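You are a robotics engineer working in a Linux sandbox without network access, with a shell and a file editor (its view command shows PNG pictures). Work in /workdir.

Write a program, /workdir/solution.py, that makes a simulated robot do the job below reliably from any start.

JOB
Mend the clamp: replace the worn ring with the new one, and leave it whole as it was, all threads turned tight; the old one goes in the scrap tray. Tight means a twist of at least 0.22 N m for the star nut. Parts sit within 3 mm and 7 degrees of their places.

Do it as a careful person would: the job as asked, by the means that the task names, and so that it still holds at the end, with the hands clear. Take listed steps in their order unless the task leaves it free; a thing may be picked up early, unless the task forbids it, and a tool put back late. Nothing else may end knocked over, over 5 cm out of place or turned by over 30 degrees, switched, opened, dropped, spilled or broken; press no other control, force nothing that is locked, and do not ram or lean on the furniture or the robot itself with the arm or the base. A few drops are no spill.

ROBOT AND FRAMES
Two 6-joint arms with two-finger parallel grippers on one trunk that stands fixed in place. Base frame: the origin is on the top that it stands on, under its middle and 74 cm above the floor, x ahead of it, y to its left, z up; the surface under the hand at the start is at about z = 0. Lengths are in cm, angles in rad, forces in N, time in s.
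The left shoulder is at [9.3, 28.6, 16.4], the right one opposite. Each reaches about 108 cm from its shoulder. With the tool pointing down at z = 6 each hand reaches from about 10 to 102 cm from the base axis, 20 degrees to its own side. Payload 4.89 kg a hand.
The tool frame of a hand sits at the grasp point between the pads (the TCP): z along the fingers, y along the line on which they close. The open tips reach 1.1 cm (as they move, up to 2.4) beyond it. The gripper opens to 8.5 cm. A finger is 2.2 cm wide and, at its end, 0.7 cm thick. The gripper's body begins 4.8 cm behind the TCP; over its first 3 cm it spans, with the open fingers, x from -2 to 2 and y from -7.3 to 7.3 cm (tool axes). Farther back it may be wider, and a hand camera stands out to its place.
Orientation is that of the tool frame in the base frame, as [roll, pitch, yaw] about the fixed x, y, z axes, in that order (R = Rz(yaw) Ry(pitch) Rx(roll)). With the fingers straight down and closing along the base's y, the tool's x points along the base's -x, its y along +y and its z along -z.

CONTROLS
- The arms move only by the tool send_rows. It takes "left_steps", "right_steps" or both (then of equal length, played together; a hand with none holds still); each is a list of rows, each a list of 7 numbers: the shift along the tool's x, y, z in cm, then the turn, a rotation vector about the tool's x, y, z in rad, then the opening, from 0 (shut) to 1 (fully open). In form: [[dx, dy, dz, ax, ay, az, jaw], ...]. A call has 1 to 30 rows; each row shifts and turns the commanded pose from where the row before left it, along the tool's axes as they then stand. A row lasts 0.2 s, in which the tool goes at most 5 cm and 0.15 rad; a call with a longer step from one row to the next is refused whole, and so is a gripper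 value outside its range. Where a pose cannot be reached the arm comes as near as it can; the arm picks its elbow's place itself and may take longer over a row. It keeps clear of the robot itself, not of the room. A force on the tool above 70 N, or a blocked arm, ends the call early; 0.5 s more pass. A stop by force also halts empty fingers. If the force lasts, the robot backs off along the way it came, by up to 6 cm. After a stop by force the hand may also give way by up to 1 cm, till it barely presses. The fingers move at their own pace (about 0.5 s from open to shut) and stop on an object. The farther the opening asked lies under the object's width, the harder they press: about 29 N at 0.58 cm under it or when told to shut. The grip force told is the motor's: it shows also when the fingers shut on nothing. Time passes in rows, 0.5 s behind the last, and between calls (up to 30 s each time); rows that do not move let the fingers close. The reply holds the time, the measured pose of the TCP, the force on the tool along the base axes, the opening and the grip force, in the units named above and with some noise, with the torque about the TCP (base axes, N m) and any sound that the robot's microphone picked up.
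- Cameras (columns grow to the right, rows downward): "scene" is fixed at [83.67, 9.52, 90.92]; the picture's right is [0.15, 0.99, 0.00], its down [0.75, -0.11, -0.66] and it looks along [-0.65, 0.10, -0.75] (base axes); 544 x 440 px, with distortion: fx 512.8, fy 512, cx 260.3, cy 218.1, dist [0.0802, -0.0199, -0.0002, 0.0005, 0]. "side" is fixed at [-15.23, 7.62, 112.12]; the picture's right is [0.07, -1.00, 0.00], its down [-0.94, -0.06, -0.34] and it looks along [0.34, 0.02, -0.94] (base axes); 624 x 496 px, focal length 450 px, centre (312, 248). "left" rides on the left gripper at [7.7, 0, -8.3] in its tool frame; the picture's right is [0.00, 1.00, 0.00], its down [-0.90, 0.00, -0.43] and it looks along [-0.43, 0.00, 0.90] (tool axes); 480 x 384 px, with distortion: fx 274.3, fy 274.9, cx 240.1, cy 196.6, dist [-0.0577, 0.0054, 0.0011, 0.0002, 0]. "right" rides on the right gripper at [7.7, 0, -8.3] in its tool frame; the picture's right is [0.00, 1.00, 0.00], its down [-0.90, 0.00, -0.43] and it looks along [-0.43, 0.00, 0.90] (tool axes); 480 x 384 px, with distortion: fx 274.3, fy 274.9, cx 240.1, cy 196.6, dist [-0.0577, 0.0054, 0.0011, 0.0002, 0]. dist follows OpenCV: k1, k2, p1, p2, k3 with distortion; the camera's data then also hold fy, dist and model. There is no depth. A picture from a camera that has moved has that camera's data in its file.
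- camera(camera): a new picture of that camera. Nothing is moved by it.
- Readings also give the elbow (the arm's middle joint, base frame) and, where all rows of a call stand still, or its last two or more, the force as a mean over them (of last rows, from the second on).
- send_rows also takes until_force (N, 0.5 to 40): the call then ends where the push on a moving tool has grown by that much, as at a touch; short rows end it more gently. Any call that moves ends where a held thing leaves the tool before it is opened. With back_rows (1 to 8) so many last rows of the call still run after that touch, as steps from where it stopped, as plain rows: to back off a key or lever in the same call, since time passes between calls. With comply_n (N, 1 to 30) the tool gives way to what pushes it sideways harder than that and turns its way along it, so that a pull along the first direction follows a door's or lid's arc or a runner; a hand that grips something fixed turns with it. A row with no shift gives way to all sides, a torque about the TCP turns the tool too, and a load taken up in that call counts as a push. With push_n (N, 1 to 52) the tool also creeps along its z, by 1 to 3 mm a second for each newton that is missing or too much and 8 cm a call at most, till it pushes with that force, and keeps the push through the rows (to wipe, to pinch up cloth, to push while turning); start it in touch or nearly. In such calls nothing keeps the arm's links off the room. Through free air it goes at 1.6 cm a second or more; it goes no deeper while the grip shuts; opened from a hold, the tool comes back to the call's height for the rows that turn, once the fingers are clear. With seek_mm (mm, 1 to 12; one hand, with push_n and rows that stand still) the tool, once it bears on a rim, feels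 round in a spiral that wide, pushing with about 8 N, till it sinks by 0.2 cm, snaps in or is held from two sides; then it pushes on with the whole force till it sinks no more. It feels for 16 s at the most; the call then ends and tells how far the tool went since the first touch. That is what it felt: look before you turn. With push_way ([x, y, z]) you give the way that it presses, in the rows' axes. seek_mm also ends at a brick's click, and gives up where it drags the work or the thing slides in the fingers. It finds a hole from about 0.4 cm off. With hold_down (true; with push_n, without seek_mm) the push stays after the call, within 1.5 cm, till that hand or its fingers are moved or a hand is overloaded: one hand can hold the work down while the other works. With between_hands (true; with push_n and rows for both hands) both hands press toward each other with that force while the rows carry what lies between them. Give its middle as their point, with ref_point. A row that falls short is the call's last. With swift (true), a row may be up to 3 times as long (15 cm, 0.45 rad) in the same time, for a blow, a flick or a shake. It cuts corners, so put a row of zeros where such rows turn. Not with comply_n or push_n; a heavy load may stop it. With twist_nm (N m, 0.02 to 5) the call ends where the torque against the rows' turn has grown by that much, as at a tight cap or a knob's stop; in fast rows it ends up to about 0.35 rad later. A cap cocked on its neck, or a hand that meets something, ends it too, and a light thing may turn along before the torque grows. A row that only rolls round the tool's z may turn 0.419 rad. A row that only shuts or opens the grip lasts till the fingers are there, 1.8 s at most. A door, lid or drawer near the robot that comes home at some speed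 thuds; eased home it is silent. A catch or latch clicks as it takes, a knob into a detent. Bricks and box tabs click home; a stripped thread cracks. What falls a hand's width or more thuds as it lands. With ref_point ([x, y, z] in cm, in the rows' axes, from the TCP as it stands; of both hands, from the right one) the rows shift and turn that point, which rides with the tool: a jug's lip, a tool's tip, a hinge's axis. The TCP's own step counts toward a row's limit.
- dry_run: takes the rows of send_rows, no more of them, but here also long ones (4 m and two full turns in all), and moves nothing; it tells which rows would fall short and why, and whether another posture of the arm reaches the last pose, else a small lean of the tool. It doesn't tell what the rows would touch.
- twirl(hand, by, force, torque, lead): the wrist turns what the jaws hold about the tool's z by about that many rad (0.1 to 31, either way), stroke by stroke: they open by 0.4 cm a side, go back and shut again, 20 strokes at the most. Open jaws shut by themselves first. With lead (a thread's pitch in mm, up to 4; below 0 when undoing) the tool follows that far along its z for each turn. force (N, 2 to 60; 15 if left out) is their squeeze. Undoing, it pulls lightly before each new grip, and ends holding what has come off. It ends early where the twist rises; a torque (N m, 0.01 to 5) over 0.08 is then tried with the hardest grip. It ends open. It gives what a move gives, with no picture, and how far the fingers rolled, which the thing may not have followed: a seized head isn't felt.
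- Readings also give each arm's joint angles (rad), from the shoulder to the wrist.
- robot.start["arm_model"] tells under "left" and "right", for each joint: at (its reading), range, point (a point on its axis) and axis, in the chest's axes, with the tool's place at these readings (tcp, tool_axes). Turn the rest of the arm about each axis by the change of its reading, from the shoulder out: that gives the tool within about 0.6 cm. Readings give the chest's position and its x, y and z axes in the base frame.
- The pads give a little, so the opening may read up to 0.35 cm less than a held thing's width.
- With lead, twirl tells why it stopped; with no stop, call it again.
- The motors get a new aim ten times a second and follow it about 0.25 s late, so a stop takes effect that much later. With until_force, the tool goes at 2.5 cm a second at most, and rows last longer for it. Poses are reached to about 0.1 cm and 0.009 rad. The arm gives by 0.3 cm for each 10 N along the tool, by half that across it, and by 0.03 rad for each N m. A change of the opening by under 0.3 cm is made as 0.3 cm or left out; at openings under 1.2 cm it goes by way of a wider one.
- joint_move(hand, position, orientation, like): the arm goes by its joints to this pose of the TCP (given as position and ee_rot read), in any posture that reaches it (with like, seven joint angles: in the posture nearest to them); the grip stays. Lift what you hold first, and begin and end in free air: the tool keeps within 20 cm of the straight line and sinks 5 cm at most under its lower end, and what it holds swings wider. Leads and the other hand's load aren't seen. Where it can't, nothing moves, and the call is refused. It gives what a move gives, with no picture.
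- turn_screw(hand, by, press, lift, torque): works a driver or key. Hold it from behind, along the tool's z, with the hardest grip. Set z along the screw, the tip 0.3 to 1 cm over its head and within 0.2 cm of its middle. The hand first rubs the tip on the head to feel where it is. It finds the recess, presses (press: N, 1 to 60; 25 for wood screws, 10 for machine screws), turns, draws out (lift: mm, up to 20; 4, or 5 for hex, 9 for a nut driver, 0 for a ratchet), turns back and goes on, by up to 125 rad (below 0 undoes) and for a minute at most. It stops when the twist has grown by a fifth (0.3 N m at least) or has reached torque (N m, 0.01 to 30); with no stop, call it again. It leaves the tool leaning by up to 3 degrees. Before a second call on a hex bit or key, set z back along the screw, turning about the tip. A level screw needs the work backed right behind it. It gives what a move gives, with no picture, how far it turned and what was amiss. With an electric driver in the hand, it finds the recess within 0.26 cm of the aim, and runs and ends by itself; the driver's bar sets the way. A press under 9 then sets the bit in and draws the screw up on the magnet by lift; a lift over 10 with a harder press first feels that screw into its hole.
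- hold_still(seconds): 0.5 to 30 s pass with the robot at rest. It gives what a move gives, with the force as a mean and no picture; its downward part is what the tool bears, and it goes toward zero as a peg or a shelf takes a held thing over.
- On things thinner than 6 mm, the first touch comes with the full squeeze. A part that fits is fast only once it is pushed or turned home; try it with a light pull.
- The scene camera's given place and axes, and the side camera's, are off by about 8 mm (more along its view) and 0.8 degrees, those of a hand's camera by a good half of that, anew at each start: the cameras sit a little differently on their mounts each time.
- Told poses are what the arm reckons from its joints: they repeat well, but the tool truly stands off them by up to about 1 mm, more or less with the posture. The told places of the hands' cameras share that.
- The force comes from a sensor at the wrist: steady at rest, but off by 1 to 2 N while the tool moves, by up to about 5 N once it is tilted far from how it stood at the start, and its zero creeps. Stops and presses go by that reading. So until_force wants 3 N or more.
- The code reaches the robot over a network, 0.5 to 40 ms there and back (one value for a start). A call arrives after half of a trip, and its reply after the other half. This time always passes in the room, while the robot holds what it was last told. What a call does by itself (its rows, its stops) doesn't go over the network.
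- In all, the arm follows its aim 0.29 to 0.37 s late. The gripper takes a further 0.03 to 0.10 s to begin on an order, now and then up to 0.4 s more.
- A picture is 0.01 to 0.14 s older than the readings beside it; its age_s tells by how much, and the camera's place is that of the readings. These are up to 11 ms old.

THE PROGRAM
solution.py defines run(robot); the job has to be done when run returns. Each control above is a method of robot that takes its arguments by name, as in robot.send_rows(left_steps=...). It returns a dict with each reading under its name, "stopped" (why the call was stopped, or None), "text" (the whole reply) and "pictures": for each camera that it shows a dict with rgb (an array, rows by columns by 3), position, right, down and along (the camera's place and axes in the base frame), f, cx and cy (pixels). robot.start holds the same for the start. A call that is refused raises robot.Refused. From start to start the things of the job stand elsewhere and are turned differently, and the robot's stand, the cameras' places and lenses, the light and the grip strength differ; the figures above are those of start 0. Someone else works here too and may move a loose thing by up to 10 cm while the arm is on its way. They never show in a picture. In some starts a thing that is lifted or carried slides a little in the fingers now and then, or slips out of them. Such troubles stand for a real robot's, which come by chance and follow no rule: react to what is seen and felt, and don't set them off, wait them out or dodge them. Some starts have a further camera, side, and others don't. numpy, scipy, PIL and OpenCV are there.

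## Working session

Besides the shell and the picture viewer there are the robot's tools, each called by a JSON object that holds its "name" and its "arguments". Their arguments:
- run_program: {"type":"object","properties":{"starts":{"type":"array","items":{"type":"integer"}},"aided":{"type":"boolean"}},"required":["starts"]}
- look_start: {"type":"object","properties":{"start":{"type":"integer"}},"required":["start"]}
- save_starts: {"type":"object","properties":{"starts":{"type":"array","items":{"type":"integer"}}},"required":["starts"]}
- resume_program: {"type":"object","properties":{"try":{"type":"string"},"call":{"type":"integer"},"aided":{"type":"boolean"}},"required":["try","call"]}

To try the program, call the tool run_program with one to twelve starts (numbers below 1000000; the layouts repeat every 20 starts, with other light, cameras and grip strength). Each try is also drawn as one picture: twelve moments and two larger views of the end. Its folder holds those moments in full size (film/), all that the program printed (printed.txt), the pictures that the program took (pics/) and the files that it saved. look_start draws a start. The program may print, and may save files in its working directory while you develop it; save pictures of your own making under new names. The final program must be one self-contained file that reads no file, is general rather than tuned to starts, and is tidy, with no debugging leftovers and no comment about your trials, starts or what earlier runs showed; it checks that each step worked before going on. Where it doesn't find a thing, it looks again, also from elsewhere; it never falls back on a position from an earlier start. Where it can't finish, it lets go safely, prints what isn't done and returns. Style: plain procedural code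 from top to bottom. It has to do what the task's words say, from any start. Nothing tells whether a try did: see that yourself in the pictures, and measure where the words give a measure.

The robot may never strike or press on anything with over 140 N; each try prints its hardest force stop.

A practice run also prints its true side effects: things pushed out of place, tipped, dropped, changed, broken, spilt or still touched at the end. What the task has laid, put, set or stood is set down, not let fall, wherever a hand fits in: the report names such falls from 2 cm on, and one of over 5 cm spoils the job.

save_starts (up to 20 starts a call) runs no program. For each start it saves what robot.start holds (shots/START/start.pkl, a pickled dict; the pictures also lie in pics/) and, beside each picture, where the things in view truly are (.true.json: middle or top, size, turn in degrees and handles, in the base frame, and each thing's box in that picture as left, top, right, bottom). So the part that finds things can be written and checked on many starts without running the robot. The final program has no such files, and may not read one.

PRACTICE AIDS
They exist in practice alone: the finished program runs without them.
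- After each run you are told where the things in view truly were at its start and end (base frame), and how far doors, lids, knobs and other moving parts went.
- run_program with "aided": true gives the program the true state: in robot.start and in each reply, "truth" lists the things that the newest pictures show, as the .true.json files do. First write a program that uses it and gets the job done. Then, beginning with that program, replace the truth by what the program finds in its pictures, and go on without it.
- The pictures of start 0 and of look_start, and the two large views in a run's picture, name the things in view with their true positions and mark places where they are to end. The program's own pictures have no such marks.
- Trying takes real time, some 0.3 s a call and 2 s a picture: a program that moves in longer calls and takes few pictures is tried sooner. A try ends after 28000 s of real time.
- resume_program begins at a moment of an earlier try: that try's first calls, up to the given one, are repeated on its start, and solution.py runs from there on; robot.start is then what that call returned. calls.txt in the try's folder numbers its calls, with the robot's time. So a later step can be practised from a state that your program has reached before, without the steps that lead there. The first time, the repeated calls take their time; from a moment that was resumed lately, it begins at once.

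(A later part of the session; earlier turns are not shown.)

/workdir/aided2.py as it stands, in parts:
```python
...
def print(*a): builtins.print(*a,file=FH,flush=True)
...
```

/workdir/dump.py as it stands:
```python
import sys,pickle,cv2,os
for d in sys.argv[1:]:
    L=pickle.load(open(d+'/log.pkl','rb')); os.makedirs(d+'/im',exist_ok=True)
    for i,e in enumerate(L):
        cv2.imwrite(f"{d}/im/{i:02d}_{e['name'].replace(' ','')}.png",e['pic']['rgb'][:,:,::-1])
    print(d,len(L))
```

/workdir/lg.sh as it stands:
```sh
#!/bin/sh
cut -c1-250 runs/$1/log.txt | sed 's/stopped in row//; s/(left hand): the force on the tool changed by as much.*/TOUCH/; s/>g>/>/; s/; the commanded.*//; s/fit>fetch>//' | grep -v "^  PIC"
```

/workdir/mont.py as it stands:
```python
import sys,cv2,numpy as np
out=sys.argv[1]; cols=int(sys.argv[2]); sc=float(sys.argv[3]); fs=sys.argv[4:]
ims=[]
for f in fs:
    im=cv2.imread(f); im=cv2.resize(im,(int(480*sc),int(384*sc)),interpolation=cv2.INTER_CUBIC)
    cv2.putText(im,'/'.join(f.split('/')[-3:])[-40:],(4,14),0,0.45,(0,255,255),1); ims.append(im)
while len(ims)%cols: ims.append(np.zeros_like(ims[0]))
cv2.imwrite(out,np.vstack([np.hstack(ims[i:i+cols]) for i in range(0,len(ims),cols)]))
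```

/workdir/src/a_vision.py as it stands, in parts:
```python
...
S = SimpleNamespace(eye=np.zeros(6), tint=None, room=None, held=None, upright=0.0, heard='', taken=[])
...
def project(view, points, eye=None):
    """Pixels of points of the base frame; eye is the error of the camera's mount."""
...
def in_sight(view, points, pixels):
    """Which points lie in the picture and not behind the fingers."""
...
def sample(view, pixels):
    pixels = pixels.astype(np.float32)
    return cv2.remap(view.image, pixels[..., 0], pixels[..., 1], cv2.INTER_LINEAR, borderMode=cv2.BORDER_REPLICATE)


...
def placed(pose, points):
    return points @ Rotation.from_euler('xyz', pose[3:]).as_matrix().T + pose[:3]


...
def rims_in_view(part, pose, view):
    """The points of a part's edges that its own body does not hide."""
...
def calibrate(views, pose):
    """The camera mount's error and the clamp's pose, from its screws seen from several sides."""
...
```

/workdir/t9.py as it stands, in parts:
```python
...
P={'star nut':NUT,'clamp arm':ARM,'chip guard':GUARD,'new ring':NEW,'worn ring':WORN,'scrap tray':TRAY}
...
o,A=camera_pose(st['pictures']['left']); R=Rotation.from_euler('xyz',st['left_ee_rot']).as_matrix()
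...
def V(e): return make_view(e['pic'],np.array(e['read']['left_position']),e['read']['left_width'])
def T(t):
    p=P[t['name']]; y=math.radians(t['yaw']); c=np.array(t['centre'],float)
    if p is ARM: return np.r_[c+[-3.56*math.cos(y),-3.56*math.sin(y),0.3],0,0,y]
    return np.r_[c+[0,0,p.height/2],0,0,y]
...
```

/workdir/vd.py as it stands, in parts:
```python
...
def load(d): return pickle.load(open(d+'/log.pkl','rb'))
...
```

```bash
cd /workdir && ./lg.sh 027_start104 | grep -A400 "^DROP chip guard.*180" | grep -v -E "^    (search|refine)|examine>travel|>examine [0-9]|look_round" | cut -c1-190 | head -110
```

```text
DROP chip guard [9.4, -3.2, 1.0] 132.0 180
pick_up>rise>_drop>set_jaws 688.1 [12.64, -16.49, 14.54] F [-0.2, 0.4, 0.5] w 0.0 IN [13.67  0.05 13.55] tilt 180 | 
free_the_hand 689.6 [12.64, -16.49, 14.54] F [-0.2, 0.4, 0.5] w 0.0  | 
free_the_hand>set_jaws 691.1 [12.55, -16.46, 14.56] F [0.0, 0.7, 0.4] w 4.0  | 
free_the_hand>rise>rise 692.6 [12.6, -16.43, 17.98] F [0.2, 0.8, 0.2] w 4.0  | 
fetch>locate>seen_on_clamp>travel 695.1 [27.49, 2.98, 17.94] F [-0.2, 0.6, 0.5] w 4.0  | 
  = seen_on_clamp chip guard None true [  9.4   -3.2    1.95 132.   180.  ] cpu 1.3
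locate>hunt>g>examine>set_jaws 698.1 [27.53, 2.95, 17.94] F [-0.1, 0.6, 0.4] w 8.51  | 
  = examine chip guard None true [  9.4   -3.2    1.95 132.   180.  ] cpu 2.6
  = search_bench chip guard [(0.6620928347110748, array([ 9.09, -2.72,  0.89,  2.79,  0.  , -2.62])), (0.47157821574430625, array([ 21.45, -20.25,   2.6 ,   1.57,   0.  ,   1.57]))] true [  
  = examine chip guard [ 9.4  -3.23  0.02  3.14  0.02  0.  ] true [  9.4   -3.2    1.95 132.   180.  ] cpu 3.5
  = hunt chip guard [ 9.4  -3.23  0.02  3.14  0.02  0.  ] true [  9.4   -3.2    1.95 132.   180.  ] cpu 22.0
  = best_aim chip guard [10.23 -3.23  2.72 -3.14 -0.5 ] true [  9.4   -3.2    1.95 132.   180.  ] cpu 0.1
pick_up>approach>travel 766.8 [18.36, -0.04, 35.99] F [0.1, 0.7, 0.4] w 8.51  | 
pick_up>approach>travel 773.5 [11.37, -2.84, 35.98] F [-0.1, 0.5, 1.3] w 8.51  | 
pick_up>approach>travel 775.1 [10.21, -3.24, 35.94] F [0.2, 0.3, 1.7] w 8.51  | 
pick_up>approach>travel 777.0 [10.21, -3.25, 17.99] F [0.2, 0.2, 1.7] w 8.51  | 
pick_up>approach>set_jaws 778.5 [10.21, -3.24, 18.0] F [0.2, 0.2, 1.8] w 7.33  | 
pick_up>approach 779.4 [10.21, -3.24, 18.0] F [0.0, 0.1, 2.0] w 7.33  | 
  = seen_lying chip guard [ 9.4  -3.2   0.02  3.14  0.02 -0.04] true [  9.4   -3.2    1.95 132.   180.  ] cpu 0.1
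pick_up>approach 784.3 [10.27, -3.3, 7.72] F [0.0, 0.2, 1.7] w 7.33  | 
  = seen_lying chip guard [ 9.42 -3.23  0.02  3.14  0.01 -0.16] true [  9.4   -3.2    1.95 132.   180.  ] cpu 0.1
pick_up>approach 787.1 [10.29, -3.37, 2.73] F [-0.2, 0.7, 1.8] w 7.33  | 
  = seen_lying chip guard [ 9.25 -3.2   0.02  3.14  0.01 -0.14] true [  9.4   -3.2    1.95 132.   180.  ] cpu 0.1
pick_up>approach 788.1 [10.06, -3.37, 2.72] F [0.1, 0.5, 1.8] w 7.33  | 
pick_up>shut_on>set_jaws 789.6 [10.06, -3.37, 2.72] F [0.1, 0.6, 1.8] w 5.15  | 
pick_up>rise>rise 791.9 [10.04, -3.27, 18.07] F [-0.1, 0.1, 0.8] w 5.15 IN [0.29 0.02 1.86] tilt 180 | 
  = free_spot chip guard (array([ 39.48, -10.51,   2.6 ,   1.57,   0.  ,  -1.57]), array([ 40.69, -12.02,   3.37,  -1.57,   1.1 ])) true [  9.4   -3.2   17.25 132.   180.  ] cpu 0.7
pick_up>park>travel 797.0 [27.46, 2.97, 19.99] F [-0.6, 0.6, 0.4] w 5.15 IN [0.23 0.03 1.89] tilt 152 | 
pick_up>park>travel 799.7 [40.67, -11.92, 18.04] F [0.4, 1.8, 1.0] w 5.15 IN [0.25 0.03 1.91] tilt 88 | 
pick_up>park>set_down 804.7 [40.68, -11.94, 7.36] F [0.9, 1.6, 0.8] w 5.15 IN [0.33 0.02 1.89] tilt 88 | 
fetch>pick_up>park>set_down>feel_down 808.7 [40.69, -11.98, 3.03] F [1.4, 2.4, 1.6] w 5.09 IN [0.42 0.01 1.78] tilt 89 |  17 TOUCH
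fetch>pick_up>park>set_down>feel_down 809.7 [40.69, -11.99, 3.03] F [0.9, 2.2, 0.5] w 5.09 IN [0.43 0.01 1.79] tilt 89 | 
fetch>pick_up>park>set_down>release>set_jaws 811.3 [40.69, -11.99, 3.03] F [0.9, 2.1, 1.2] w 7.28  | 
pick_up>park>set_down 812.5 [40.63, -11.95, 9.45] F [0.7, 1.8, 0.9] w 7.28  | 
fetch>pick_up>park>rise>rise 813.8 [40.68, -12.04, 18.03] F [0.6, 2.2, 0.9] w 7.28  | 
park>hunt>g>examine>set_jaws 815.4 [40.63, -11.97, 18.02] F [0.6, 1.9, 0.6] w 8.48  | 
  = examine chip guard [40.69 -9.19  2.62  1.55  0.16  3.14] true [ 40.7  -10.1    3.45 179.    90.  ] cpu 2.5
  = hunt chip guard [40.69 -9.19  2.62  1.55  0.16  3.14] true [ 40.7  -10.1    3.45 179.    90.  ] cpu 2.5
  = best_aim chip guard [ 40.69 -10.39   4.3   -1.57   0.  ] true [ 40.7  -10.1    3.45 179.    90.  ] cpu 0.0
pick_up>approach>travel 835.7 [40.63, -10.42, 18.01] F [-0.3, 0.3, 0.8] w 8.48  | 
pick_up>approach>set_jaws 836.5 [40.63, -10.42, 18.0] F [-0.3, 0.3, 0.6] w 7.28  | 
pick_up>approach 837.4 [40.63, -10.42, 18.0] F [-0.3, 0.5, 0.5] w 7.28  | 
  = seen_lying chip guard None true [ 40.7  -10.1    3.45 179.    90.  ] cpu 0.1
fetch>pick_up>approach>rise>rise 838.4 [40.63, -10.42, 18.0] F [-0.2, 0.4, 0.5] w 7.28  | 
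approach>hunt>g>examine>set_jaws 840.0 [40.63, -10.43, 18.0] F [-0.2, 0.7, 0.5] w 8.48  | 
  = examine chip guard [40.72 -9.17  2.6   1.55  0.11  3.13] true [ 40.7  -10.1    3.45 179.    90.  ] cpu 2.7
  = hunt chip guard [40.72 -9.17  2.6   1.55  0.11  3.13] true [ 40.7  -10.1    3.45 179.    90.  ] cpu 2.7
  = best_aim chip guard [ 40.71 -10.37   4.28  -1.58   0.  ] true [ 40.7  -10.1    3.45 179.    90.  ] cpu 0.0
pick_up>approach>travel 858.4 [40.73, -10.36, 18.03] F [-0.2, 0.5, 0.7] w 8.48  | 
pick_up>approach>set_jaws 859.3 [40.73, -10.36, 18.03] F [-0.2, 0.7, 0.7] w 7.28  | 
pick_up>approach 860.2 [40.73, -10.36, 18.03] F [-0.3, 0.6, 0.6] w 7.28  | 
  = seen_lying chip guard None true [ 40.7  -10.1    3.45 179.    90.  ] cpu 0.1
fetch>pick_up>approach>rise>rise 861.2 [40.73, -10.36, 18.03] F [-0.1, 0.8, 0.6] w 7.28  | 
approach>hunt>g>examine>set_jaws 862.8 [40.73, -10.37, 18.03] F [0.0, 0.5, 0.6] w 8.48  | 
  = examine chip guard [40.69 -9.18  2.6   1.55 -0.11  3.14] true [ 40.7  -10.1    3.45 179.    90.  ] cpu 2.6
  = hunt chip guard [40.69 -9.18  2.6   1.55 -0.11  3.14] true [ 40.7  -10.1    3.45 179.    90.  ] cpu 2.6
  = best_aim chip guard [ 40.69 -10.38   4.27  -1.57   0.  ] true [ 40.7  -10.1    3.45 179.    90.  ] cpu 0.0
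pick_up>approach>travel 881.1 [40.74, -10.33, 18.05] F [-0.5, 0.8, 0.4] w 8.48  | 
pick_up>approach>set_jaws 882.6 [40.73, -10.34, 18.04] F [-0.3, 0.8, 0.5] w 7.28  | 
pick_up>approach 883.5 [40.73, -10.34, 18.04] F [-0.3, 0.7, 0.3] w 7.28  | 
  = seen_lying chip guard None true [ 40.7  -10.1    3.45 179.    90.  ] cpu 0.1
fetch>pick_up>approach>rise>rise 884.5 [40.73, -10.34, 18.04] F [-0.3, 0.6, 0.5] w 7.28  | 
approach>hunt>g>examine>set_jaws 885.5 [40.66, -10.35, 18.03] F [-0.2, 0.6, 0.7] w 8.48  | 
  = examine chip guard [40.7  -9.17  2.58  1.55  0.11  3.14] true [ 40.7  -10.1    3.45 179.    90.  ] cpu 2.4
  = hunt chip guard [40.7  -9.17  2.58  1.55  0.11  3.14] true [ 40.7  -10.1    3.45 179.    90.  ] cpu 2.4
  = best_aim chip guard [ 40.7  -10.37   4.25  -1.57   0.  ] true [ 40.7  -10.1    3.45 179.    90.  ] cpu 0.0
pick_up>approach>travel 903.6 [40.71, -10.32, 18.03] F [-0.4, 0.3, 0.5] w 8.48  | 
pick_up>approach>set_jaws 905.1 [40.72, -10.32, 18.03] F [-0.4, 0.4, 0.5] w 7.28  | 
pick_up>approach 906.0 [40.71, -10.32, 18.02] F [-0.3, 0.6, 0.6] w 7.28  | 
  = seen_lying chip guard None true [ 40.7  -10.1    3.45 179.    90.  ] cpu 0.1
fetch>pick_up>approach>rise>rise 907.0 [40.71, -10.32, 18.02] F [-0.3, 0.5, 0.4] w 7.28  | 
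approach>hunt>g>examine>set_jaws 908.6 [40.7, -10.32, 18.02] F [-0.3, 0.5, 0.6] w 8.48  | 
  = examine chip guard [40.71 -9.17  2.61  1.55  0.14  3.14] true [ 40.7  -10.1    3.45 179.    90.  ] cpu 2.6
  = hunt chip guard [40.71 -9.17  2.61  1.55  0.14  3.14] true [ 40.7  -10.1    3.45 179.    90.  ] cpu 2.6
  = best_aim chip guard [ 40.7  -10.37   4.29  -1.57   0.  ] true [ 40.7  -10.1    3.45 179.    90.  ] cpu 0.0
pick_up>approach>travel 927.0 [40.76, -10.32, 18.02] F [-0.2, 0.8, 0.3] w 8.48  | 
pick_up>approach>set_jaws 928.0 [40.77, -10.32, 18.02] F [-0.4, 0.4, 0.3] w 7.28  | 
pick_up>approach 928.9 [40.66, -10.31, 18.01] F [-0.1, 0.5, 0.6] w 7.28  | 
  = seen_lying chip guard None true [ 40.7  -10.1    3.45 179.    90.  ] cpu 0.1
fetch>pick_up>approach>rise>rise 929.9 [40.66, -10.32, 18.01] F [-0.4, 0.3, 0.5] w 7.28  | 
approach>hunt>g>examine>set_jaws 931.0 [40.66, -10.32, 18.01] F [-0.3, 0.5, 0.7] w 8.48  | 
  = examine chip guard [40.7  -9.18  2.6   1.55  0.13  3.13] true [ 40.7  -10.1    3.45 179.    90.  ] cpu 2.6
  = hunt chip guard [40.7  -9.18  2.6   1.55  0.13  3.13] true [ 40.7  -10.1    3.45 179.    90.  ] cpu 2.6
  = best_aim chip guard [ 40.7  -10.38   4.28  -1.58   0.  ] true [ 40.7  -10.1    3.45 179.    90.  ] cpu 0.0
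pick_up>approach>travel 949.4 [40.71, -10.33, 18.04] F [-0.6, 0.7, 0.4] w 8.48  | 
pick_up>approach>set_jaws 950.4 [40.71, -10.33, 18.04] F [-0.5, 0.9, 0.6] w 7.28  | 
pick_up>approach 951.3 [40.63, -10.44, 18.05] F [-0.5, 0.7, 0.7] w 7.28  | 
  = seen_lying chip guard None true [ 40.7  -10.1    3.45 179.    90.  ] cpu 0.1
fetch>pick_up>approach>rise>rise 952.3 [40.65, -10.42, 18.05] F [-0.5, 0.7, 0.5] w 7.28  | 
approach>hunt>g>examine>set_jaws 953.5 [40.65, -10.43, 18.05] F [-0.5, 0.7, 0.4] w 8.48  | 
  = examine chip guard [40.69 -9.18  2.65  1.55  0.15  3.13] true [ 40.7  -10.1    3.45 179.    90.  ] cpu 2.5
  = hunt chip guard [40.69 -9.18  2.65  1.55  0.15  3.13] true [ 40.7  -10.1    3.45 179.    90.  ] cpu 2.5
free_the_hand 968.5 [40.77, -10.1, 18.97] F [-0.1, 0.5, 0.6] w 8.48  | 
free_the_hand>rise>rise 969.4 [40.67, -10.11, 18.99] F [-0.1, 0.5, 0.7] w 8.48  | 
fetch>locate>seen_on_clamp>travel 974.0 [27.49, 2.94, 17.95] F [-0.4, 0.7, 0.6] w 8.48  | 
  = seen_on_clamp chip guard None true [ 40.7  -10.1    3.45 179.    90.  ] cpu 1.2
  = examine chip guard [40.7  -9.18  2.59  1.55  0.15  3.13] true [ 40.7  -10.1    3.45 179.    90.  ] cpu 2.4
  = hunt chip guard [40.7  -9.18  2.59  1.55  0.15  3.13] true [ 40.7  -10.1    3.45 179.    90.  ] cpu 2.4
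  = best_aim chip guard [ 40.7  -10.38   4.27  -1.58   0.  ] true [ 40.7  -10.1    3.45 179.    90.  ] cpu 0.0
pick_up>approach>travel 993.7 [40.76, -10.3, 18.04] F [-0.2, 0.7, 0.5] w 8.48  | 
pick_up>approach>set_jaws 994.5 [40.76, -10.31, 18.04] F [-0.3, 0.7, 0.5] w 7.28  | 
pick_up>approach 995.4 [40.66, -10.4, 18.04] F [-0.4, 0.9, 0.5] w 7.28  | 
  = seen_lying chip guard None true [ 40.7  -10.1    3.45 179.    90.  ] cpu 0.1
fetch>pick_up>approach>rise>rise 996.4 [40.68, -10.39, 18.04] F [-0.3, 0.7, 0.5] w 7.28  | 
approach>hunt>g>examine>set_jaws 997.3 [40.68, -10.39, 18.04] F [-0.2, 0.6, 0.3] w 8.48  | 
  = examine chip guard [40.71 -9.18  2.62  1.55  0.16  3.14] true [ 40.7  -10.1    3.45 179.    90.  ] cpu 2.3
  = hunt chip guard [40.71 -9.18  2.62  1.55  0.16  3.14] true [ 40.7  -10.1    3.45 179.    90.  ] cpu 2.3
  = best_aim chip guard [ 40.7  -10.38   4.3   -1.57   0.  ] true [ 40.7  -10.1    3.45 179.    90.  ] cpu 0.0
pick_up>approach>travel 1015.4 [40.71, -10.35, 18.05] F [-0.3, 0.6, 0.8] w 8.48  | 
```

```bash
cd /workdir && tail -1 runs/027_start103/calls.txt; grep -B4 -m1 "seen_lying chip guard None" runs/027_start104/log.txt | cut -c1-150; python3 dump.py runs/027_start104 runs/027_start107; n=$(grep -B4 -m1 "seen_lying chip guard None" runs/027_start104/log.txt | grep PIC | awk '{print $2}'); python3 mont.py v/m.png 2 1.5 runs/027_start104/im/$((n-1))_* runs/027_start104/im/${n}_*; ./lg.sh 027_start107 | grep -A400 "^DROP chip guard.*180" | grep -v -E "^    (search|refine)|examine>travel|>examine [0-9]|look_round|  dry" | cut -c1-190 | head -40
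```

```text
800 1274.9 s send_rows
fit>fetch>pick_up>approach 837.4 [40.63, -10.42, 18.0] F [-0.3, 0.5, 0.5] w 7.28  | 
  PIC 80 fit>fetch>pick_up>approach>g>seen_lying>look
    search chip guard 0.42 [28.69 -0.64  2.62  1.55  0.16  3.14]
    refine 0.19 [28.88 -0.6   2.62] [ 89.08   8.97 177.21]
  = seen_lying chip guard None true [ 40.7  -10.1    3.45 179.    90.  ] cpu 0.1
runs/027_start104 160
runs/027_start107 130
DROP chip guard [6.5, -11.6, 1.0] -63.0 180
pick_up>rise>_drop>set_jaws 1069.0 [12.72, -10.53, 13.98] F [0.7, 0.4, -0.3] w 0.0 IN [ 6.29 -0.03 12.99] tilt 180 | 
free_the_hand 1070.5 [12.72, -10.53, 13.98] F [0.5, 0.2, -0.2] w 0.0  | 
free_the_hand>set_jaws 1072.1 [12.71, -10.53, 13.98] F [0.7, 0.3, -0.1] w 4.0  | 
free_the_hand>rise>rise 1073.8 [12.71, -10.52, 17.97] F [0.5, 0.3, -0.3] w 4.0  | 
fetch>locate>seen_on_clamp>travel 1077.5 [27.54, -2.04, 17.99] F [0.1, 0.2, 0.0] w 4.0  | 
  = seen_on_clamp chip guard None true [  6.5  -11.6    1.95 -63.   180.  ] cpu 1.2
locate>hunt>g>examine>set_jaws 1080.2 [27.53, -2.05, 17.99] F [0.2, 0.1, 0.0] w 8.52  | 
free_the_hand 1093.0 [12.71, -10.57, 31.79] F [0.7, 0.1, -0.3] w 8.52  | 
free_the_hand>rise>rise 1093.9 [12.71, -10.57, 31.79] F [0.7, 0.3, -0.4] w 8.52  | 
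fetch>locate>seen_on_clamp>travel 1096.1 [27.58, -2.02, 18.03] F [0.1, 0.1, -0.1] w 8.52  | 
  = seen_on_clamp chip guard None true [  6.5  -11.6    1.95 -63.   180.  ] cpu 0.9
free_the_hand 1109.8 [12.68, -10.53, 31.76] F [0.6, 0.6, 0.1] w 8.52  | 
free_the_hand>rise>rise 1110.7 [12.69, -10.53, 31.76] F [0.7, 0.5, -0.1] w 8.52  | 
fetch>locate>seen_on_clamp>travel 1113.0 [27.54, -2.12, 17.95] F [0.4, 0.1, 0.5] w 8.52  | 
  = seen_on_clamp chip guard None true [  6.5  -11.6    1.95 -63.   180.  ] cpu 1.1
  = examine chip guard None true [  6.5  -11.6    1.95 -63.   180.  ] cpu 2.5
  = search_bench chip guard [(0.5605247914791107, array([  6.25, -11.75,   0.  ,   3.14,   0.  ,   0.  ])), (0.4988246893960765, array([36.75,  0.93,  2.36,  2.01,  0.  , -2.09]))] true [  6
free_the_hand 1179.0 [12.63, -8.82, 33.32] F [0.1, 0.0, -0.1] w 8.52  | 
free_the_hand>rise>rise 1179.9 [12.64, -8.82, 33.32] F [0.3, 0.1, -0.2] w 8.52  | 
fetch>locate>seen_on_clamp>travel 1182.1 [27.52, -2.07, 17.98] F [0.3, 0.3, 0.6] w 8.52  | 
  = seen_on_clamp chip guard None true [  6.5  -11.6    1.95 -63.   180.  ] cpu 1.2
_run_module_as_main>_run_code><module>>run>run>withdraw>free_the_hand 1196.3 [12.66, -8.83, 32.96] F [0.5, -0.1, 0.1] w 8.52  | 
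run>withdraw>free_the_hand>rise>rise 1197.2 [12.66, -8.83, 32.96] F [0.8, 0.0, 0.2] w 8.52  | 
_run_module_as_main>_run_code><module>>run>run>withdraw 1198.1 [12.66, -8.85, 33.29] F [0.7, 0.3, -0.1] w 8.52  | 
```

View /workdir/v/m.png

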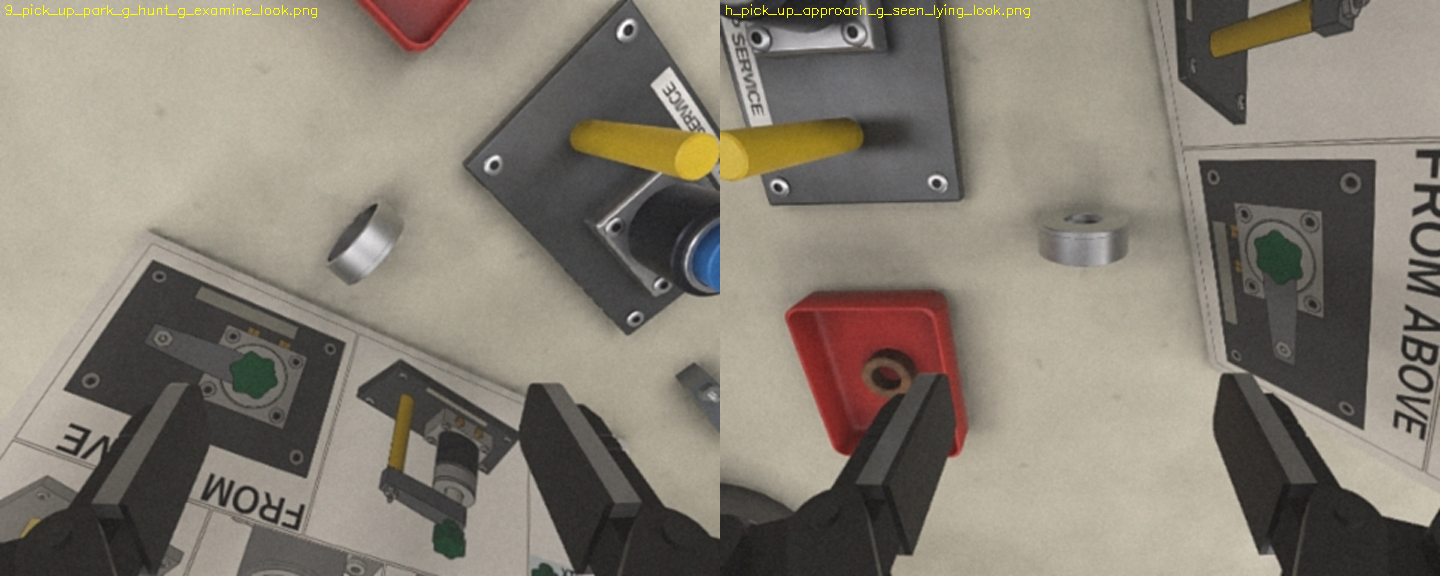

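```bash
cd /workdir && ./lg.sh 027_start107 | grep -B8 -A32 -m1 "held thing left" | grep -v -E "^    (search|refine)|examine>travel|>examine [0-9]|look_round|  dry" | cut -c1-190; echo; ./lg.sh 027_start102 | grep -A400 "^DROP star nut.*180" | grep -v -E "^    (search|refine)|examine>travel|>examine [0-9]|look_round|  dry" | cut -c1-170 | head -90
```

```text
  = seen_lying star nut [24.43 12.91  2.4   0.    0.   -1.56] true [24.4 13.   2.4 91.   0. ] cpu 0.1
take_off>park>rise>rise 281.6 [24.53, 12.94, 18.01] F [-0.1, 0.5, -0.4] w 5.84  | 
take_off>lift_off>travel 283.5 [27.49, -4.62, 17.94] F [-0.1, 0.4, 0.3] w 5.84  | 
take_off>lift_off>release>set_jaws 285.1 [27.49, -4.61, 17.95] F [-0.1, 0.5, 0.3] w 5.04  | 
take_off>lift_off 287.7 [27.58, -4.54, 13.04] F [0.5, 0.8, 0.3] w 5.04  | 
take_off>lift_off>shut_on>set_jaws 289.3 [27.56, -4.54, 13.04] F [0.2, 1.2, 0.6] w 2.6  | 
take_off>lift_off 292.3 [27.52, -4.51, 14.19] F [0.2, 0.1, -3.3] w 2.6 IN [-0.98 -0.02  1.19] tilt 1 | 
take_off>lift_off>rise>rise 294.3 [27.56, -4.52, 18.01] F [0.1, 0.5, 0.3] w 0.0 IN [ 1.85  5.86 14.14] tilt 150 |  6 (left hand): the held thing left the tool
take_off>lift_off>rise>rise 295.3 [27.56, -4.53, 18.0] F [0.2, 0.6, 0.2] w 0.0 IN [ 3.06 10.65 16.75] tilt 90 | 
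free_the_hand 296.8 [27.56, -4.53, 18.0] F [0.1, 0.4, 0.3] w 0.0  | 
free_the_hand>set_jaws 298.3 [27.56, -4.53, 18.0] F [0.4, 0.5, 0.1] w 4.0  | 
free_the_hand>rise>rise 299.2 [27.56, -4.53, 18.0] F [0.3, 0.6, 0.1] w 4.0  | 
take_off>locate>seen_on_clamp>travel 300.1 [27.51, -2.05, 17.96] F [0.6, 0.2, 0.0] w 4.0  | 
  = seen_on_clamp clamp arm None true [  39.4     1.89    1.6  -108.     90.  ] cpu 2.3
locate>hunt>g>examine>set_jaws 304.0 [27.51, -2.05, 17.96] F [0.3, 0.0, 0.3] w 8.52  | 
  = examine clamp arm None true [  39.4     1.89    1.6  -108.     90.  ] cpu 8.3
  = search_bench clamp arm [(0.5709125871778571, array([ 19.08, -29.06,   1.31,  -1.57,   0.  ,   1.54])), (0.5694979250071978, array([ 18.83, -23.94,   1.31,   1.57,   0.  ,  -1.54]))] true

DROP star nut [30.0, 25.5, 1.2] -127.0 180
pick_up>rise>_drop>set_jaws 1306.9 [27.54, 17.91, 14.04] F [0.2, -1.0, 1.8] w 0.0 IN [ 7.52  2.64 12.84] tilt 180 | 
free_the_hand 1308.4 [27.54, 17.91, 14.04] F [-0.1, -0.7, 1.7] w 0.0  | 
free_the_hand>set_jaws 1309.2 [27.53, 17.91, 14.03] F [0.0, -0.9, 1.5] w 4.0  | 
free_the_hand>rise>rise 1310.7 [27.52, 17.89, 18.0] F [-0.3, -1.4, 0.5] w 4.0  | 
fetch>locate>seen_on_clamp>travel 1312.3 [27.5, 2.95, 18.0] F [-0.4, -0.7, 1.6] w 4.0  | 
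  = seen_on_clamp star nut None true [  30.    25.5    2.4 -127.   180. ] cpu 0.4
locate>hunt>g>examine>set_jaws 1314.2 [27.51, 2.94, 18.0] F [0.2, -1.3, 1.0] w 8.53  | 
  = examine star nut None true [  30.    25.5    2.4 -127.   180. ] cpu 5.3
  = search_bench star nut [(0.6605213284492493, array([29.75, 25.5 ,  0.  ,  3.14,  0.  ,  0.84])), (0.21915075377454518, array([30.64, 25.75,  2.36,  0.77,  0.25, -1.82]
  = examine star nut [30.08 25.5   0.02  3.14 -0.    0.93] true [  30.    25.5    2.4 -127.   180. ] cpu 7.0
  = hunt star nut [30.08 25.5   0.02  3.14 -0.    0.93] true [  30.    25.5    2.4 -127.   180. ] cpu 54.9
  = best_aim star nut [30.51 26.2   2.71 -2.13 -0.5 ] true [  30.    25.5    2.4 -127.   180. ] cpu 0.0
pick_up>approach>travel 1405.8 [30.46, 26.08, 18.12] F [0.1, -1.4, 1.9] w 8.53  | 
pick_up>approach>travel 1407.2 [30.56, 26.26, 18.03] F [0.6, -1.3, 1.4] w 8.53  | 
pick_up>approach>set_jaws 1408.7 [30.56, 26.26, 18.03] F [0.6, -1.3, 1.3] w 5.81  | 
pick_up>approach 1409.5 [30.48, 26.16, 18.04] F [0.5, -1.8, 1.9] w 5.81  | 
  = seen_lying star nut [30.04 25.55  0.02  3.14 -0.    0.93] true [  30.    25.5    2.4 -127.   180. ] cpu 0.2
pick_up>approach 1414.4 [30.5, 26.23, 7.77] F [-0.1, -1.6, 2.5] w 5.81  | 
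  = seen_lying star nut [30.06 25.5   0.02  3.14 -0.    0.94] true [  30.    25.5    2.4 -127.   180. ] cpu 0.1
pick_up>approach 1417.2 [30.45, 26.22, 2.67] F [0.6, -1.3, 1.7] w 5.81  | 
  = seen_lying star nut [30.08 25.5   0.02  3.14 -0.    0.94] true [  30.    25.5    2.4 -127.   180. ] cpu 0.1
pick_up>approach 1418.2 [30.45, 26.22, 2.68] F [0.4, -1.3, 1.4] w 5.81  | 
pick_up>shut_on>set_jaws 1419.9 [30.48, 26.22, 2.69] F [0.1, -1.2, 2.4] w 3.73  | 
pick_up>rise>rise 1422.1 [30.5, 26.17, 17.97] F [0.1, -1.5, 1.8] w 3.73 IN [-0.11 -0.02  1.73] tilt 180 | 
  = free_spot star nut (array([20.03, 16.45,  1.92,  1.57,  0.35,  0.01]), array([21.54, 17.67,  2.69,  0.01,  1.1 ])) true [  30.    25.4   17.7 -128.   180. ] cpu 0.5
pick_up>park>travel 1425.0 [27.53, 2.86, 19.94] F [0.9, -1.0, 0.6] w 3.73 IN [-0.06 -0.02  1.74] tilt 151 | 
pick_up>park>travel 1430.3 [21.61, 17.59, 18.01] F [-0.3, -0.9, 3.8] w 3.73 IN [-0.04  0.01  1.71] tilt 89 | 
pick_up>park>set_down 1435.5 [21.6, 17.64, 6.7] F [0.0, -0.7, 3.3] w 3.73 IN [-0.03 -0.02  1.7 ] tilt 89 | 
fetch>pick_up>park>set_down>feel_down 1439.2 [21.63, 17.63, 2.69] F [-0.4, -1.6, 5.4] w 3.73 IN [-0.01 -0.01  1.72] tilt 89 |  16 TOUCH
fetch>pick_up>park>set_down>feel_down 1440.2 [21.63, 17.64, 2.69] F [-0.4, -1.2, 4.7] w 3.73 IN [-0.01 -0.02  1.72] tilt 89 | 
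fetch>pick_up>park>set_down>release>set_jaws 1441.7 [21.63, 17.64, 2.68] F [-0.4, -1.2, 3.8] w 5.83  | 
pick_up>park>set_down 1443.0 [21.47, 17.61, 8.7] F [-0.1, -0.6, 3.1] w 5.83  | 
fetch>pick_up>park>rise>rise 1444.4 [21.44, 17.71, 17.93] F [-0.6, -1.0, 3.0] w 5.83  | 
park>hunt>g>examine>set_jaws 1445.5 [21.44, 17.71, 17.98] F [-0.3, -0.9, 3.0] w 8.53  | 
  = examine star nut [18.88 19.16  1.82  1.57 -0.41 -1.56] true [ 20.1  19.2   3.1 -90.   90. ] cpu 7.6
  = hunt star nut [18.88 19.16  1.82  1.57 -0.41 -1.56] true [ 20.1  19.2   3.1 -90.   90. ] cpu 7.6
  = best_aim star nut [20.08 19.18  3.52  0.01  0.  ] true [ 20.1  19.2   3.1 -90.   90. ] cpu 0.0
pick_up>approach>travel 1470.3 [20.0, 19.23, 18.01] F [0.8, -1.2, 1.9] w 8.53  | 
pick_up>approach>set_jaws 1471.8 [20.0, 19.22, 18.02] F [0.8, -1.3, 1.8] w 5.83  | 
pick_up>approach 1472.6 [20.0, 19.22, 18.02] F [0.9, -1.4, 2.0] w 5.83  | 
  = seen_lying star nut [18.9  19.13  1.82  1.57 -0.41 -1.54] true [ 20.1  19.2   3.1 -90.   90. ] cpu 0.2
pick_up>approach 1477.3 [20.1, 19.17, 8.49] F [0.7, -1.1, 1.5] w 5.83  | 
  = seen_lying star nut [18.92 19.15  1.82  1.57 -0.41 -1.56] true [ 20.1  19.2   3.1 -90.   90. ] cpu 0.1
pick_up>approach 1480.1 [20.12, 19.16, 3.49] F [0.6, -1.3, 1.3] w 5.83  | 
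  = seen_lying star nut [18.94 19.15  1.82  1.57 -0.41 -1.57] true [ 20.1  19.2   3.1 -90.   90. ] cpu 0.1
pick_up>approach 1481.0 [20.11, 19.16, 3.48] F [0.8, -1.7, 1.6] w 5.83  | 
pick_up>shut_on>set_jaws 1482.5 [20.13, 19.14, 3.51] F [0.6, -1.5, 2.2] w 3.67  | 
pick_up>rise>rise 1484.7 [20.15, 19.15, 17.99] F [1.3, -1.0, 0.6] w 3.67 IN [0.04 0.04 1.59] tilt 90 | 
  = free_spot star nut (array([27.53, 22.45,  2.56,  0.33,  0.12, -2.36]), array([26.82, 21.21,  2.21, -2.36,  1.1 ])) true [ 20.1  19.2  17.6 -90.   90. ] cpu 0.6
pick_up>park>travel 1491.8 [26.82, 21.23, 18.1] F [0.4, -1.5, 0.4] w 3.67 IN [ 0.06 -0.01  1.67] tilt 27 | 
pick_up>park>set_down 1497.2 [26.89, 21.22, 6.15] F [0.4, -1.0, 1.2] w 3.67 IN [ 0.01 -0.06  1.66] tilt 27 | 
fetch>pick_up>park>set_down>feel_down 1500.9 [26.91, 21.17, 2.2] F [1.0, -1.7, 3.0] w 3.67 IN [ 0.02 -0.03  1.59] tilt 27 |  16 TOUCH
fetch>pick_up>park>set_down>feel_down 1501.9 [26.9, 21.18, 2.2] F [0.7, -1.4, 2.9] w 3.67 IN [ 0.02 -0.02  1.59] tilt 27 | 
fetch>pick_up>park>set_down>release>set_jaws 1503.4 [26.89, 21.18, 2.19] F [0.2, -1.4, 0.8] w 5.83  | 
pick_up>park>set_down 1504.7 [26.79, 21.22, 8.18] F [-0.7, -1.2, 0.3] w 5.83  | 
fetch>pick_up>park>rise>rise 1506.2 [26.83, 21.25, 18.05] F [-0.1, -1.4, 0.8] w 5.83  | 
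park>hunt>g>examine>set_jaws 1507.7 [26.84, 21.24, 18.03] F [-0.1, -1.3, 0.6] w 8.53  | 
  = examine star nut [27.49 21.36  2.45  0.    0.    0.7 ] true [ 27.4  21.4   2.4 100.    0. ] cpu 6.6
  = hunt star nut [27.49 21.36  2.45  0.    0.    0.7 ] true [ 27.4  21.4   2.4 100.    0. ] cpu 6.6
  = best_aim star nut [27.49 21.36  2.95 -1.39  0.  ] true [ 27.4  21.4   2.4 100.    0. ] cpu 0.0
pick_up>approach>travel 1532.2 [27.55, 21.34, 18.08] F [0.4, -1.2, 1.9] w 8.53  | 
pick_up>approach>set_jaws 1533.0 [27.55, 21.34, 18.08] F [0.3, -1.2, 2.0] w 5.83  | 
pick_up>approach 1533.9 [27.46, 21.35, 18.06] F [0.3, -1.5, 1.7] w 5.83  | 
  = seen_lying star nut [27.47 21.37  2.45  0.   -0.    0.7 ] true [ 27.4  21.4   2.4 100.    0. ] cpu 0.2
pick_up>approach 1538.8 [27.44, 21.38, 7.91] F [0.5, -1.6, 1.7] w 5.83  | 
  = seen_lying star nut [27.42 21.39  2.45  0.   -0.    0.7 ] true [ 27.4  21.4   2.4 100.    0. ] cpu 0.1
pick_up>approach 1541.6 [27.33, 21.32, 2.94] F [1.1, -1.8, 2.1] w 5.83  | 
  = seen_lying star nut [27.42 21.36  2.45  0.   -0.    0.7 ] true [ 27.4  21.4   2.4 100.    0. ] cpu 0.1
pick_up>approach 1542.5 [27.46, 21.35, 2.94] F [1.1, -1.6, 1.5] w 5.83  | 
pick_up>shut_on>set_jaws 1544.0 [27.48, 21.35, 2.95] F [0.9, -1.2, 1.7] w 3.73  | 
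pick_up>rise>rise 1546.2 [27.48, 21.38, 17.92] F [1.3, -1.3, 0.9] w 3.73 IN [0.01 0.03 1.72] tilt 0 | 
fit>slide_on>travel 1548.3 [27.49, 2.91, 17.99] F [1.1, -0.6, 1.2] w 3.73 IN [-0.01  0.    1.79] tilt 1 | 
  = held_offset star nut [-0.    0.01 -0.59] true [27.5  2.9 17.4 90.   1. ] cpu 0.4
fit>slide_on 1549.8 [27.58, 2.94, 16.9] F [1.2, -1.8, 1.1] w 3.73 IN [0.06 0.01 1.7 ] tilt 1 | 
fit>slide_on>feel_down 1551.5 [27.5, 2.96, 15.89] F [0.5, -1.3, 1.8] w 3.73 IN [0.03 0.01 1.79] tilt 0 |  6 TOUCH
fit>slide_on>feel_down 1552.5 [27.5, 2.96, 15.89] F [0.9, -1.6, 1.8] w 3.73 IN [0.03 0.01 1.79] tilt 0 | 
fit>slide_on>push 1557.8 [27.5, 2.97, 15.89] F [1.1, -1.6, 2.0] w 3.73 IN [0.03 0.01 1.79] tilt 0 |  1 (left hand): it sank and bears again, or is held from two sides
fit>slide_on>push 1558.8 [27.5, 2.97, 15.89] F [0.9, -1.5, 1.7] w 3.73 IN [0.03 0.01 1.79] tilt 0 | 
fit>tighten>twirl 1622.9 [27.5, 3.0, 15.67] F [0.8, -0.4, 1.7] w 5.43  | fingers rolled: 14.992 / strokes: 7
fit>tighten>centre_on_stud 1623.7 [27.5, 3.0, 15.67] F [0.5, -0.5, 1.5] w 5.43  | 
fit>tighten>twirl 1677.4 [27.51, 2.97, 15.37] F [0.8, -0.5, 1.6] w 5.43  | fingers rolled: 14.992 / strokes: 6
fit>tighten>centre_on_stud 1678.2 [27.47, 2.89, 15.37] F [0.6, -0.6, 1.2] w 5.43  | 
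fit>tighten>twirl 1725.0 [27.49, 3.03, 15.22] F [0.9, -1.0, 1.5] w 5.43  | fingers rolled: 7.365 / strokes: 5 / stopped: the twist at the wrist rose to the torque asked f
fit>tighten>centre_on_stud 1725.8 [27.47, 2.89, 15.21] F [1.6, -0.6, 1.1] w 5.43  | 
fit>tighten>twirl 1738.0 [27.59, 2.93, 15.19] F [1.4, -1.2, 0.8] w 5.4  | fingers rolled: 0.0 / strokes: 2 / stopped: the twist at the wrist rose to the torque asked for
fit>release>set_jaws 1739.4 [27.59, 2.93, 15.19] F [1.7, -1.1, 0.8] w 5.81  | 
fit>rise>rise 1740.7 [27.57, 2.94, 18.06] F [1.7, -0.9, 1.0] w 5.81  | 
fit>seen_on_clamp>travel 1743.1 [27.57, 2.92, 18.02] F [1.3, -1.0, 0.8] w 5.81  | 
  = seen_on_clamp star nut [27.52  2.96 14.58 -0.    0.01 -1.45] true [27.5  3.  14.6 97.   0. ] cpu 0.4
```

```bash
cd /workdir && cat > t17.py <<'E'
from t9 import *
def f(d):
    L=pickle.load(open(d+'/log.pkl','rb')); S.tint=None; S.eye=np.zeros(6); S.room=None
    vs=[V(e) for e in L[:9]]; tr={t['name']:t for e in L[:9] for t in e['truth']}; c=tr['star nut']['centre']
    S.eye,p=calibrate(vs[3:],np.r_[c[:2],1.2,0,0,-math.pi/2]); o={}
    for e in L[9:80]:
        tr={t['name']:t for t in e['truth']}; v=V(e)
        for k in ('clamp arm','chip guard'):
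            if k in tr and tr[k]['centre'][2]<2 and tr[k]['tilt']<3:
                part=P[k]; x=T(tr[k]); pts,_,inner=np.moveaxis(rims_in_view(part,x,v),1,0)
                for nm,q in ((k,3*inner-2*pts),('out',pts+12*(pts-inner))):
                    w=placed(x,q if nm==k else q[np.linalg.norm(pts[:,:2],axis=1)>1.3]*[1,1,0]-[0,0,part.height]); px=project(v,w); ok=in_sight(v,w,px)
                    if ok.mean()>0.9:
                        col=sample(v,px[None])[0]; o.setdefault(nm,[]).append([(col[:,2]-col[:,0]>t).mean() for t in (0.04,0.06,0.08)])
    return d[-8:]+f' tint {S.tint} '+' '.join(f'{k[-5:]} {np.min(v,0) if k!="out" else np.mean(v,0)}' for k,v in sorted(o.items()))
ds=[d for d in sorted(sum((glob.glob(g) for g in sys.argv[1:]),[])) if d not in('runs/026_start1',)]
print('\n'.join(Pool(2).map(f,ds)))
E
python3 t17.py 'runs/026_*' 'runs/018_*' 'runs/027_start10[2347]'
```

```text
_start41 tint [ 0.04  0.03 -0.06] guard [0.77 0.77 0.77] p arm [0.95 0.91 0.85] out [0.2  0.18 0.16]
_start42 tint [ 0.05  0.02 -0.07] 
_start43 tint [ 0.04  0.03 -0.07] guard [0.78 0.77 0.76] p arm [0.96 0.83 0.76] out [0.22 0.21 0.2 ]
_start45 tint [ 0.02  0.04 -0.06] guard [0.75 0.7  0.63] p arm [0.95 0.88 0.86] out [0.26 0.24 0.23]
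_start46 tint [ 0.06  0.03 -0.09] guard [0.78 0.77 0.77] p arm [0.53 0.5  0.49] out [0.18 0.17 0.15]
_start47 tint [ 0.05  0.04 -0.09] guard [0.8  0.77 0.77] p arm [1.   0.96 0.92] out [0.26 0.24 0.22]
_start48 tint [ 0.02  0.02 -0.04] guard [0.76 0.72 0.41] p arm [0.83 0.72 0.69] out [0.24 0.21 0.19]
_start49 tint [ 0.04  0.02 -0.06] guard [0.82 0.81 0.72] p arm [0.92 0.91 0.84] out [0.2  0.19 0.17]
_start50 tint [-0.02  0.02 -0.01] guard [0.11 0.   0.  ] p arm [0.91 0.72 0.61] out [0.19 0.17 0.15]
_start51 tint [ 0.05  0.03 -0.09] guard [0.83 0.82 0.81] p arm [0.82 0.71 0.61] out [0.24 0.2  0.18]
_start53 tint [ 0.03  0.03 -0.06] guard [0.83 0.82 0.82] p arm [0.9  0.78 0.71] out [0.27 0.25 0.23]
_start54 tint [ 0.    0.03 -0.04] guard [0.75 0.75 0.74] p arm [0.97 0.83 0.69] out [0.22 0.2  0.18]
_start55 tint [ 0.05  0.05 -0.1 ] guard [0.79 0.78 0.76] p arm [0.92 0.77 0.74] out [0.25 0.24 0.22]
_start64 tint [ 0.01  0.04 -0.05] guard [0.84 0.82 0.81] p arm [0.69 0.53 0.38] out [0.17 0.15 0.14]
_start65 tint [ 0.05  0.03 -0.08] guard [0.78 0.76 0.76] p arm [0.95 0.92 0.89] out [0.21 0.19 0.17]
_start67 tint [-0.02  0.04 -0.02] guard [0.79 0.74 0.44] p arm [0.92 0.88 0.85] out [0.2  0.18 0.15]
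_start71 tint [ 0.02  0.04 -0.06] guard [0.78 0.74 0.7 ] p arm [0.94 0.91 0.89] out [0.32 0.28 0.25]
_start72 tint [ 0.09  0.02 -0.11] guard [0.82 0.8  0.78] p arm [0.95 0.78 0.71] out [0.24 0.22 0.21]
_start73 tint [ 0.07  0.03 -0.1 ] guard [0.78 0.77 0.74] p arm [0.78 0.67 0.62] out [0.22 0.2  0.18]
_start74 tint [ 0.04  0.02 -0.06] guard [0.77 0.77 0.74] p arm [0.94 0.78 0.76] out [0.22 0.2  0.19]
_start76 tint [-0.02  0.03 -0.01] guard [0.79 0.77 0.77] p arm [0.94 0.91 0.89] out [0.18 0.17 0.16]
_start77 tint [ 0.03  0.03 -0.07] guard [0.8  0.79 0.77] p arm [0.93 0.91 0.89] out [0.19 0.17 0.16]
_start80 tint [ 0.04  0.02 -0.06] guard [0.81 0.79 0.79] p arm [0.85 0.77 0.75] out [0.22 0.2  0.18]
start102 tint [ 0.04  0.03 -0.07] guard [0.72 0.64 0.58] p arm [0.98 0.85 0.75] out [0.23 0.2  0.18]
start103 tint [ 0.07  0.03 -0.11] guard [0.79 0.73 0.63] p arm [0.94 0.76 0.75] out [0.23 0.22 0.2 ]
start104 tint [ 0.05  0.02 -0.08] guard [0.77 0.76 0.75] p arm [0.96 0.87 0.74] out [0.23 0.2  0.19]
start107 tint [ 0.03  0.03 -0.07] guard [0.67 0.54 0.41] out [0.22 0.19 0.17]
```

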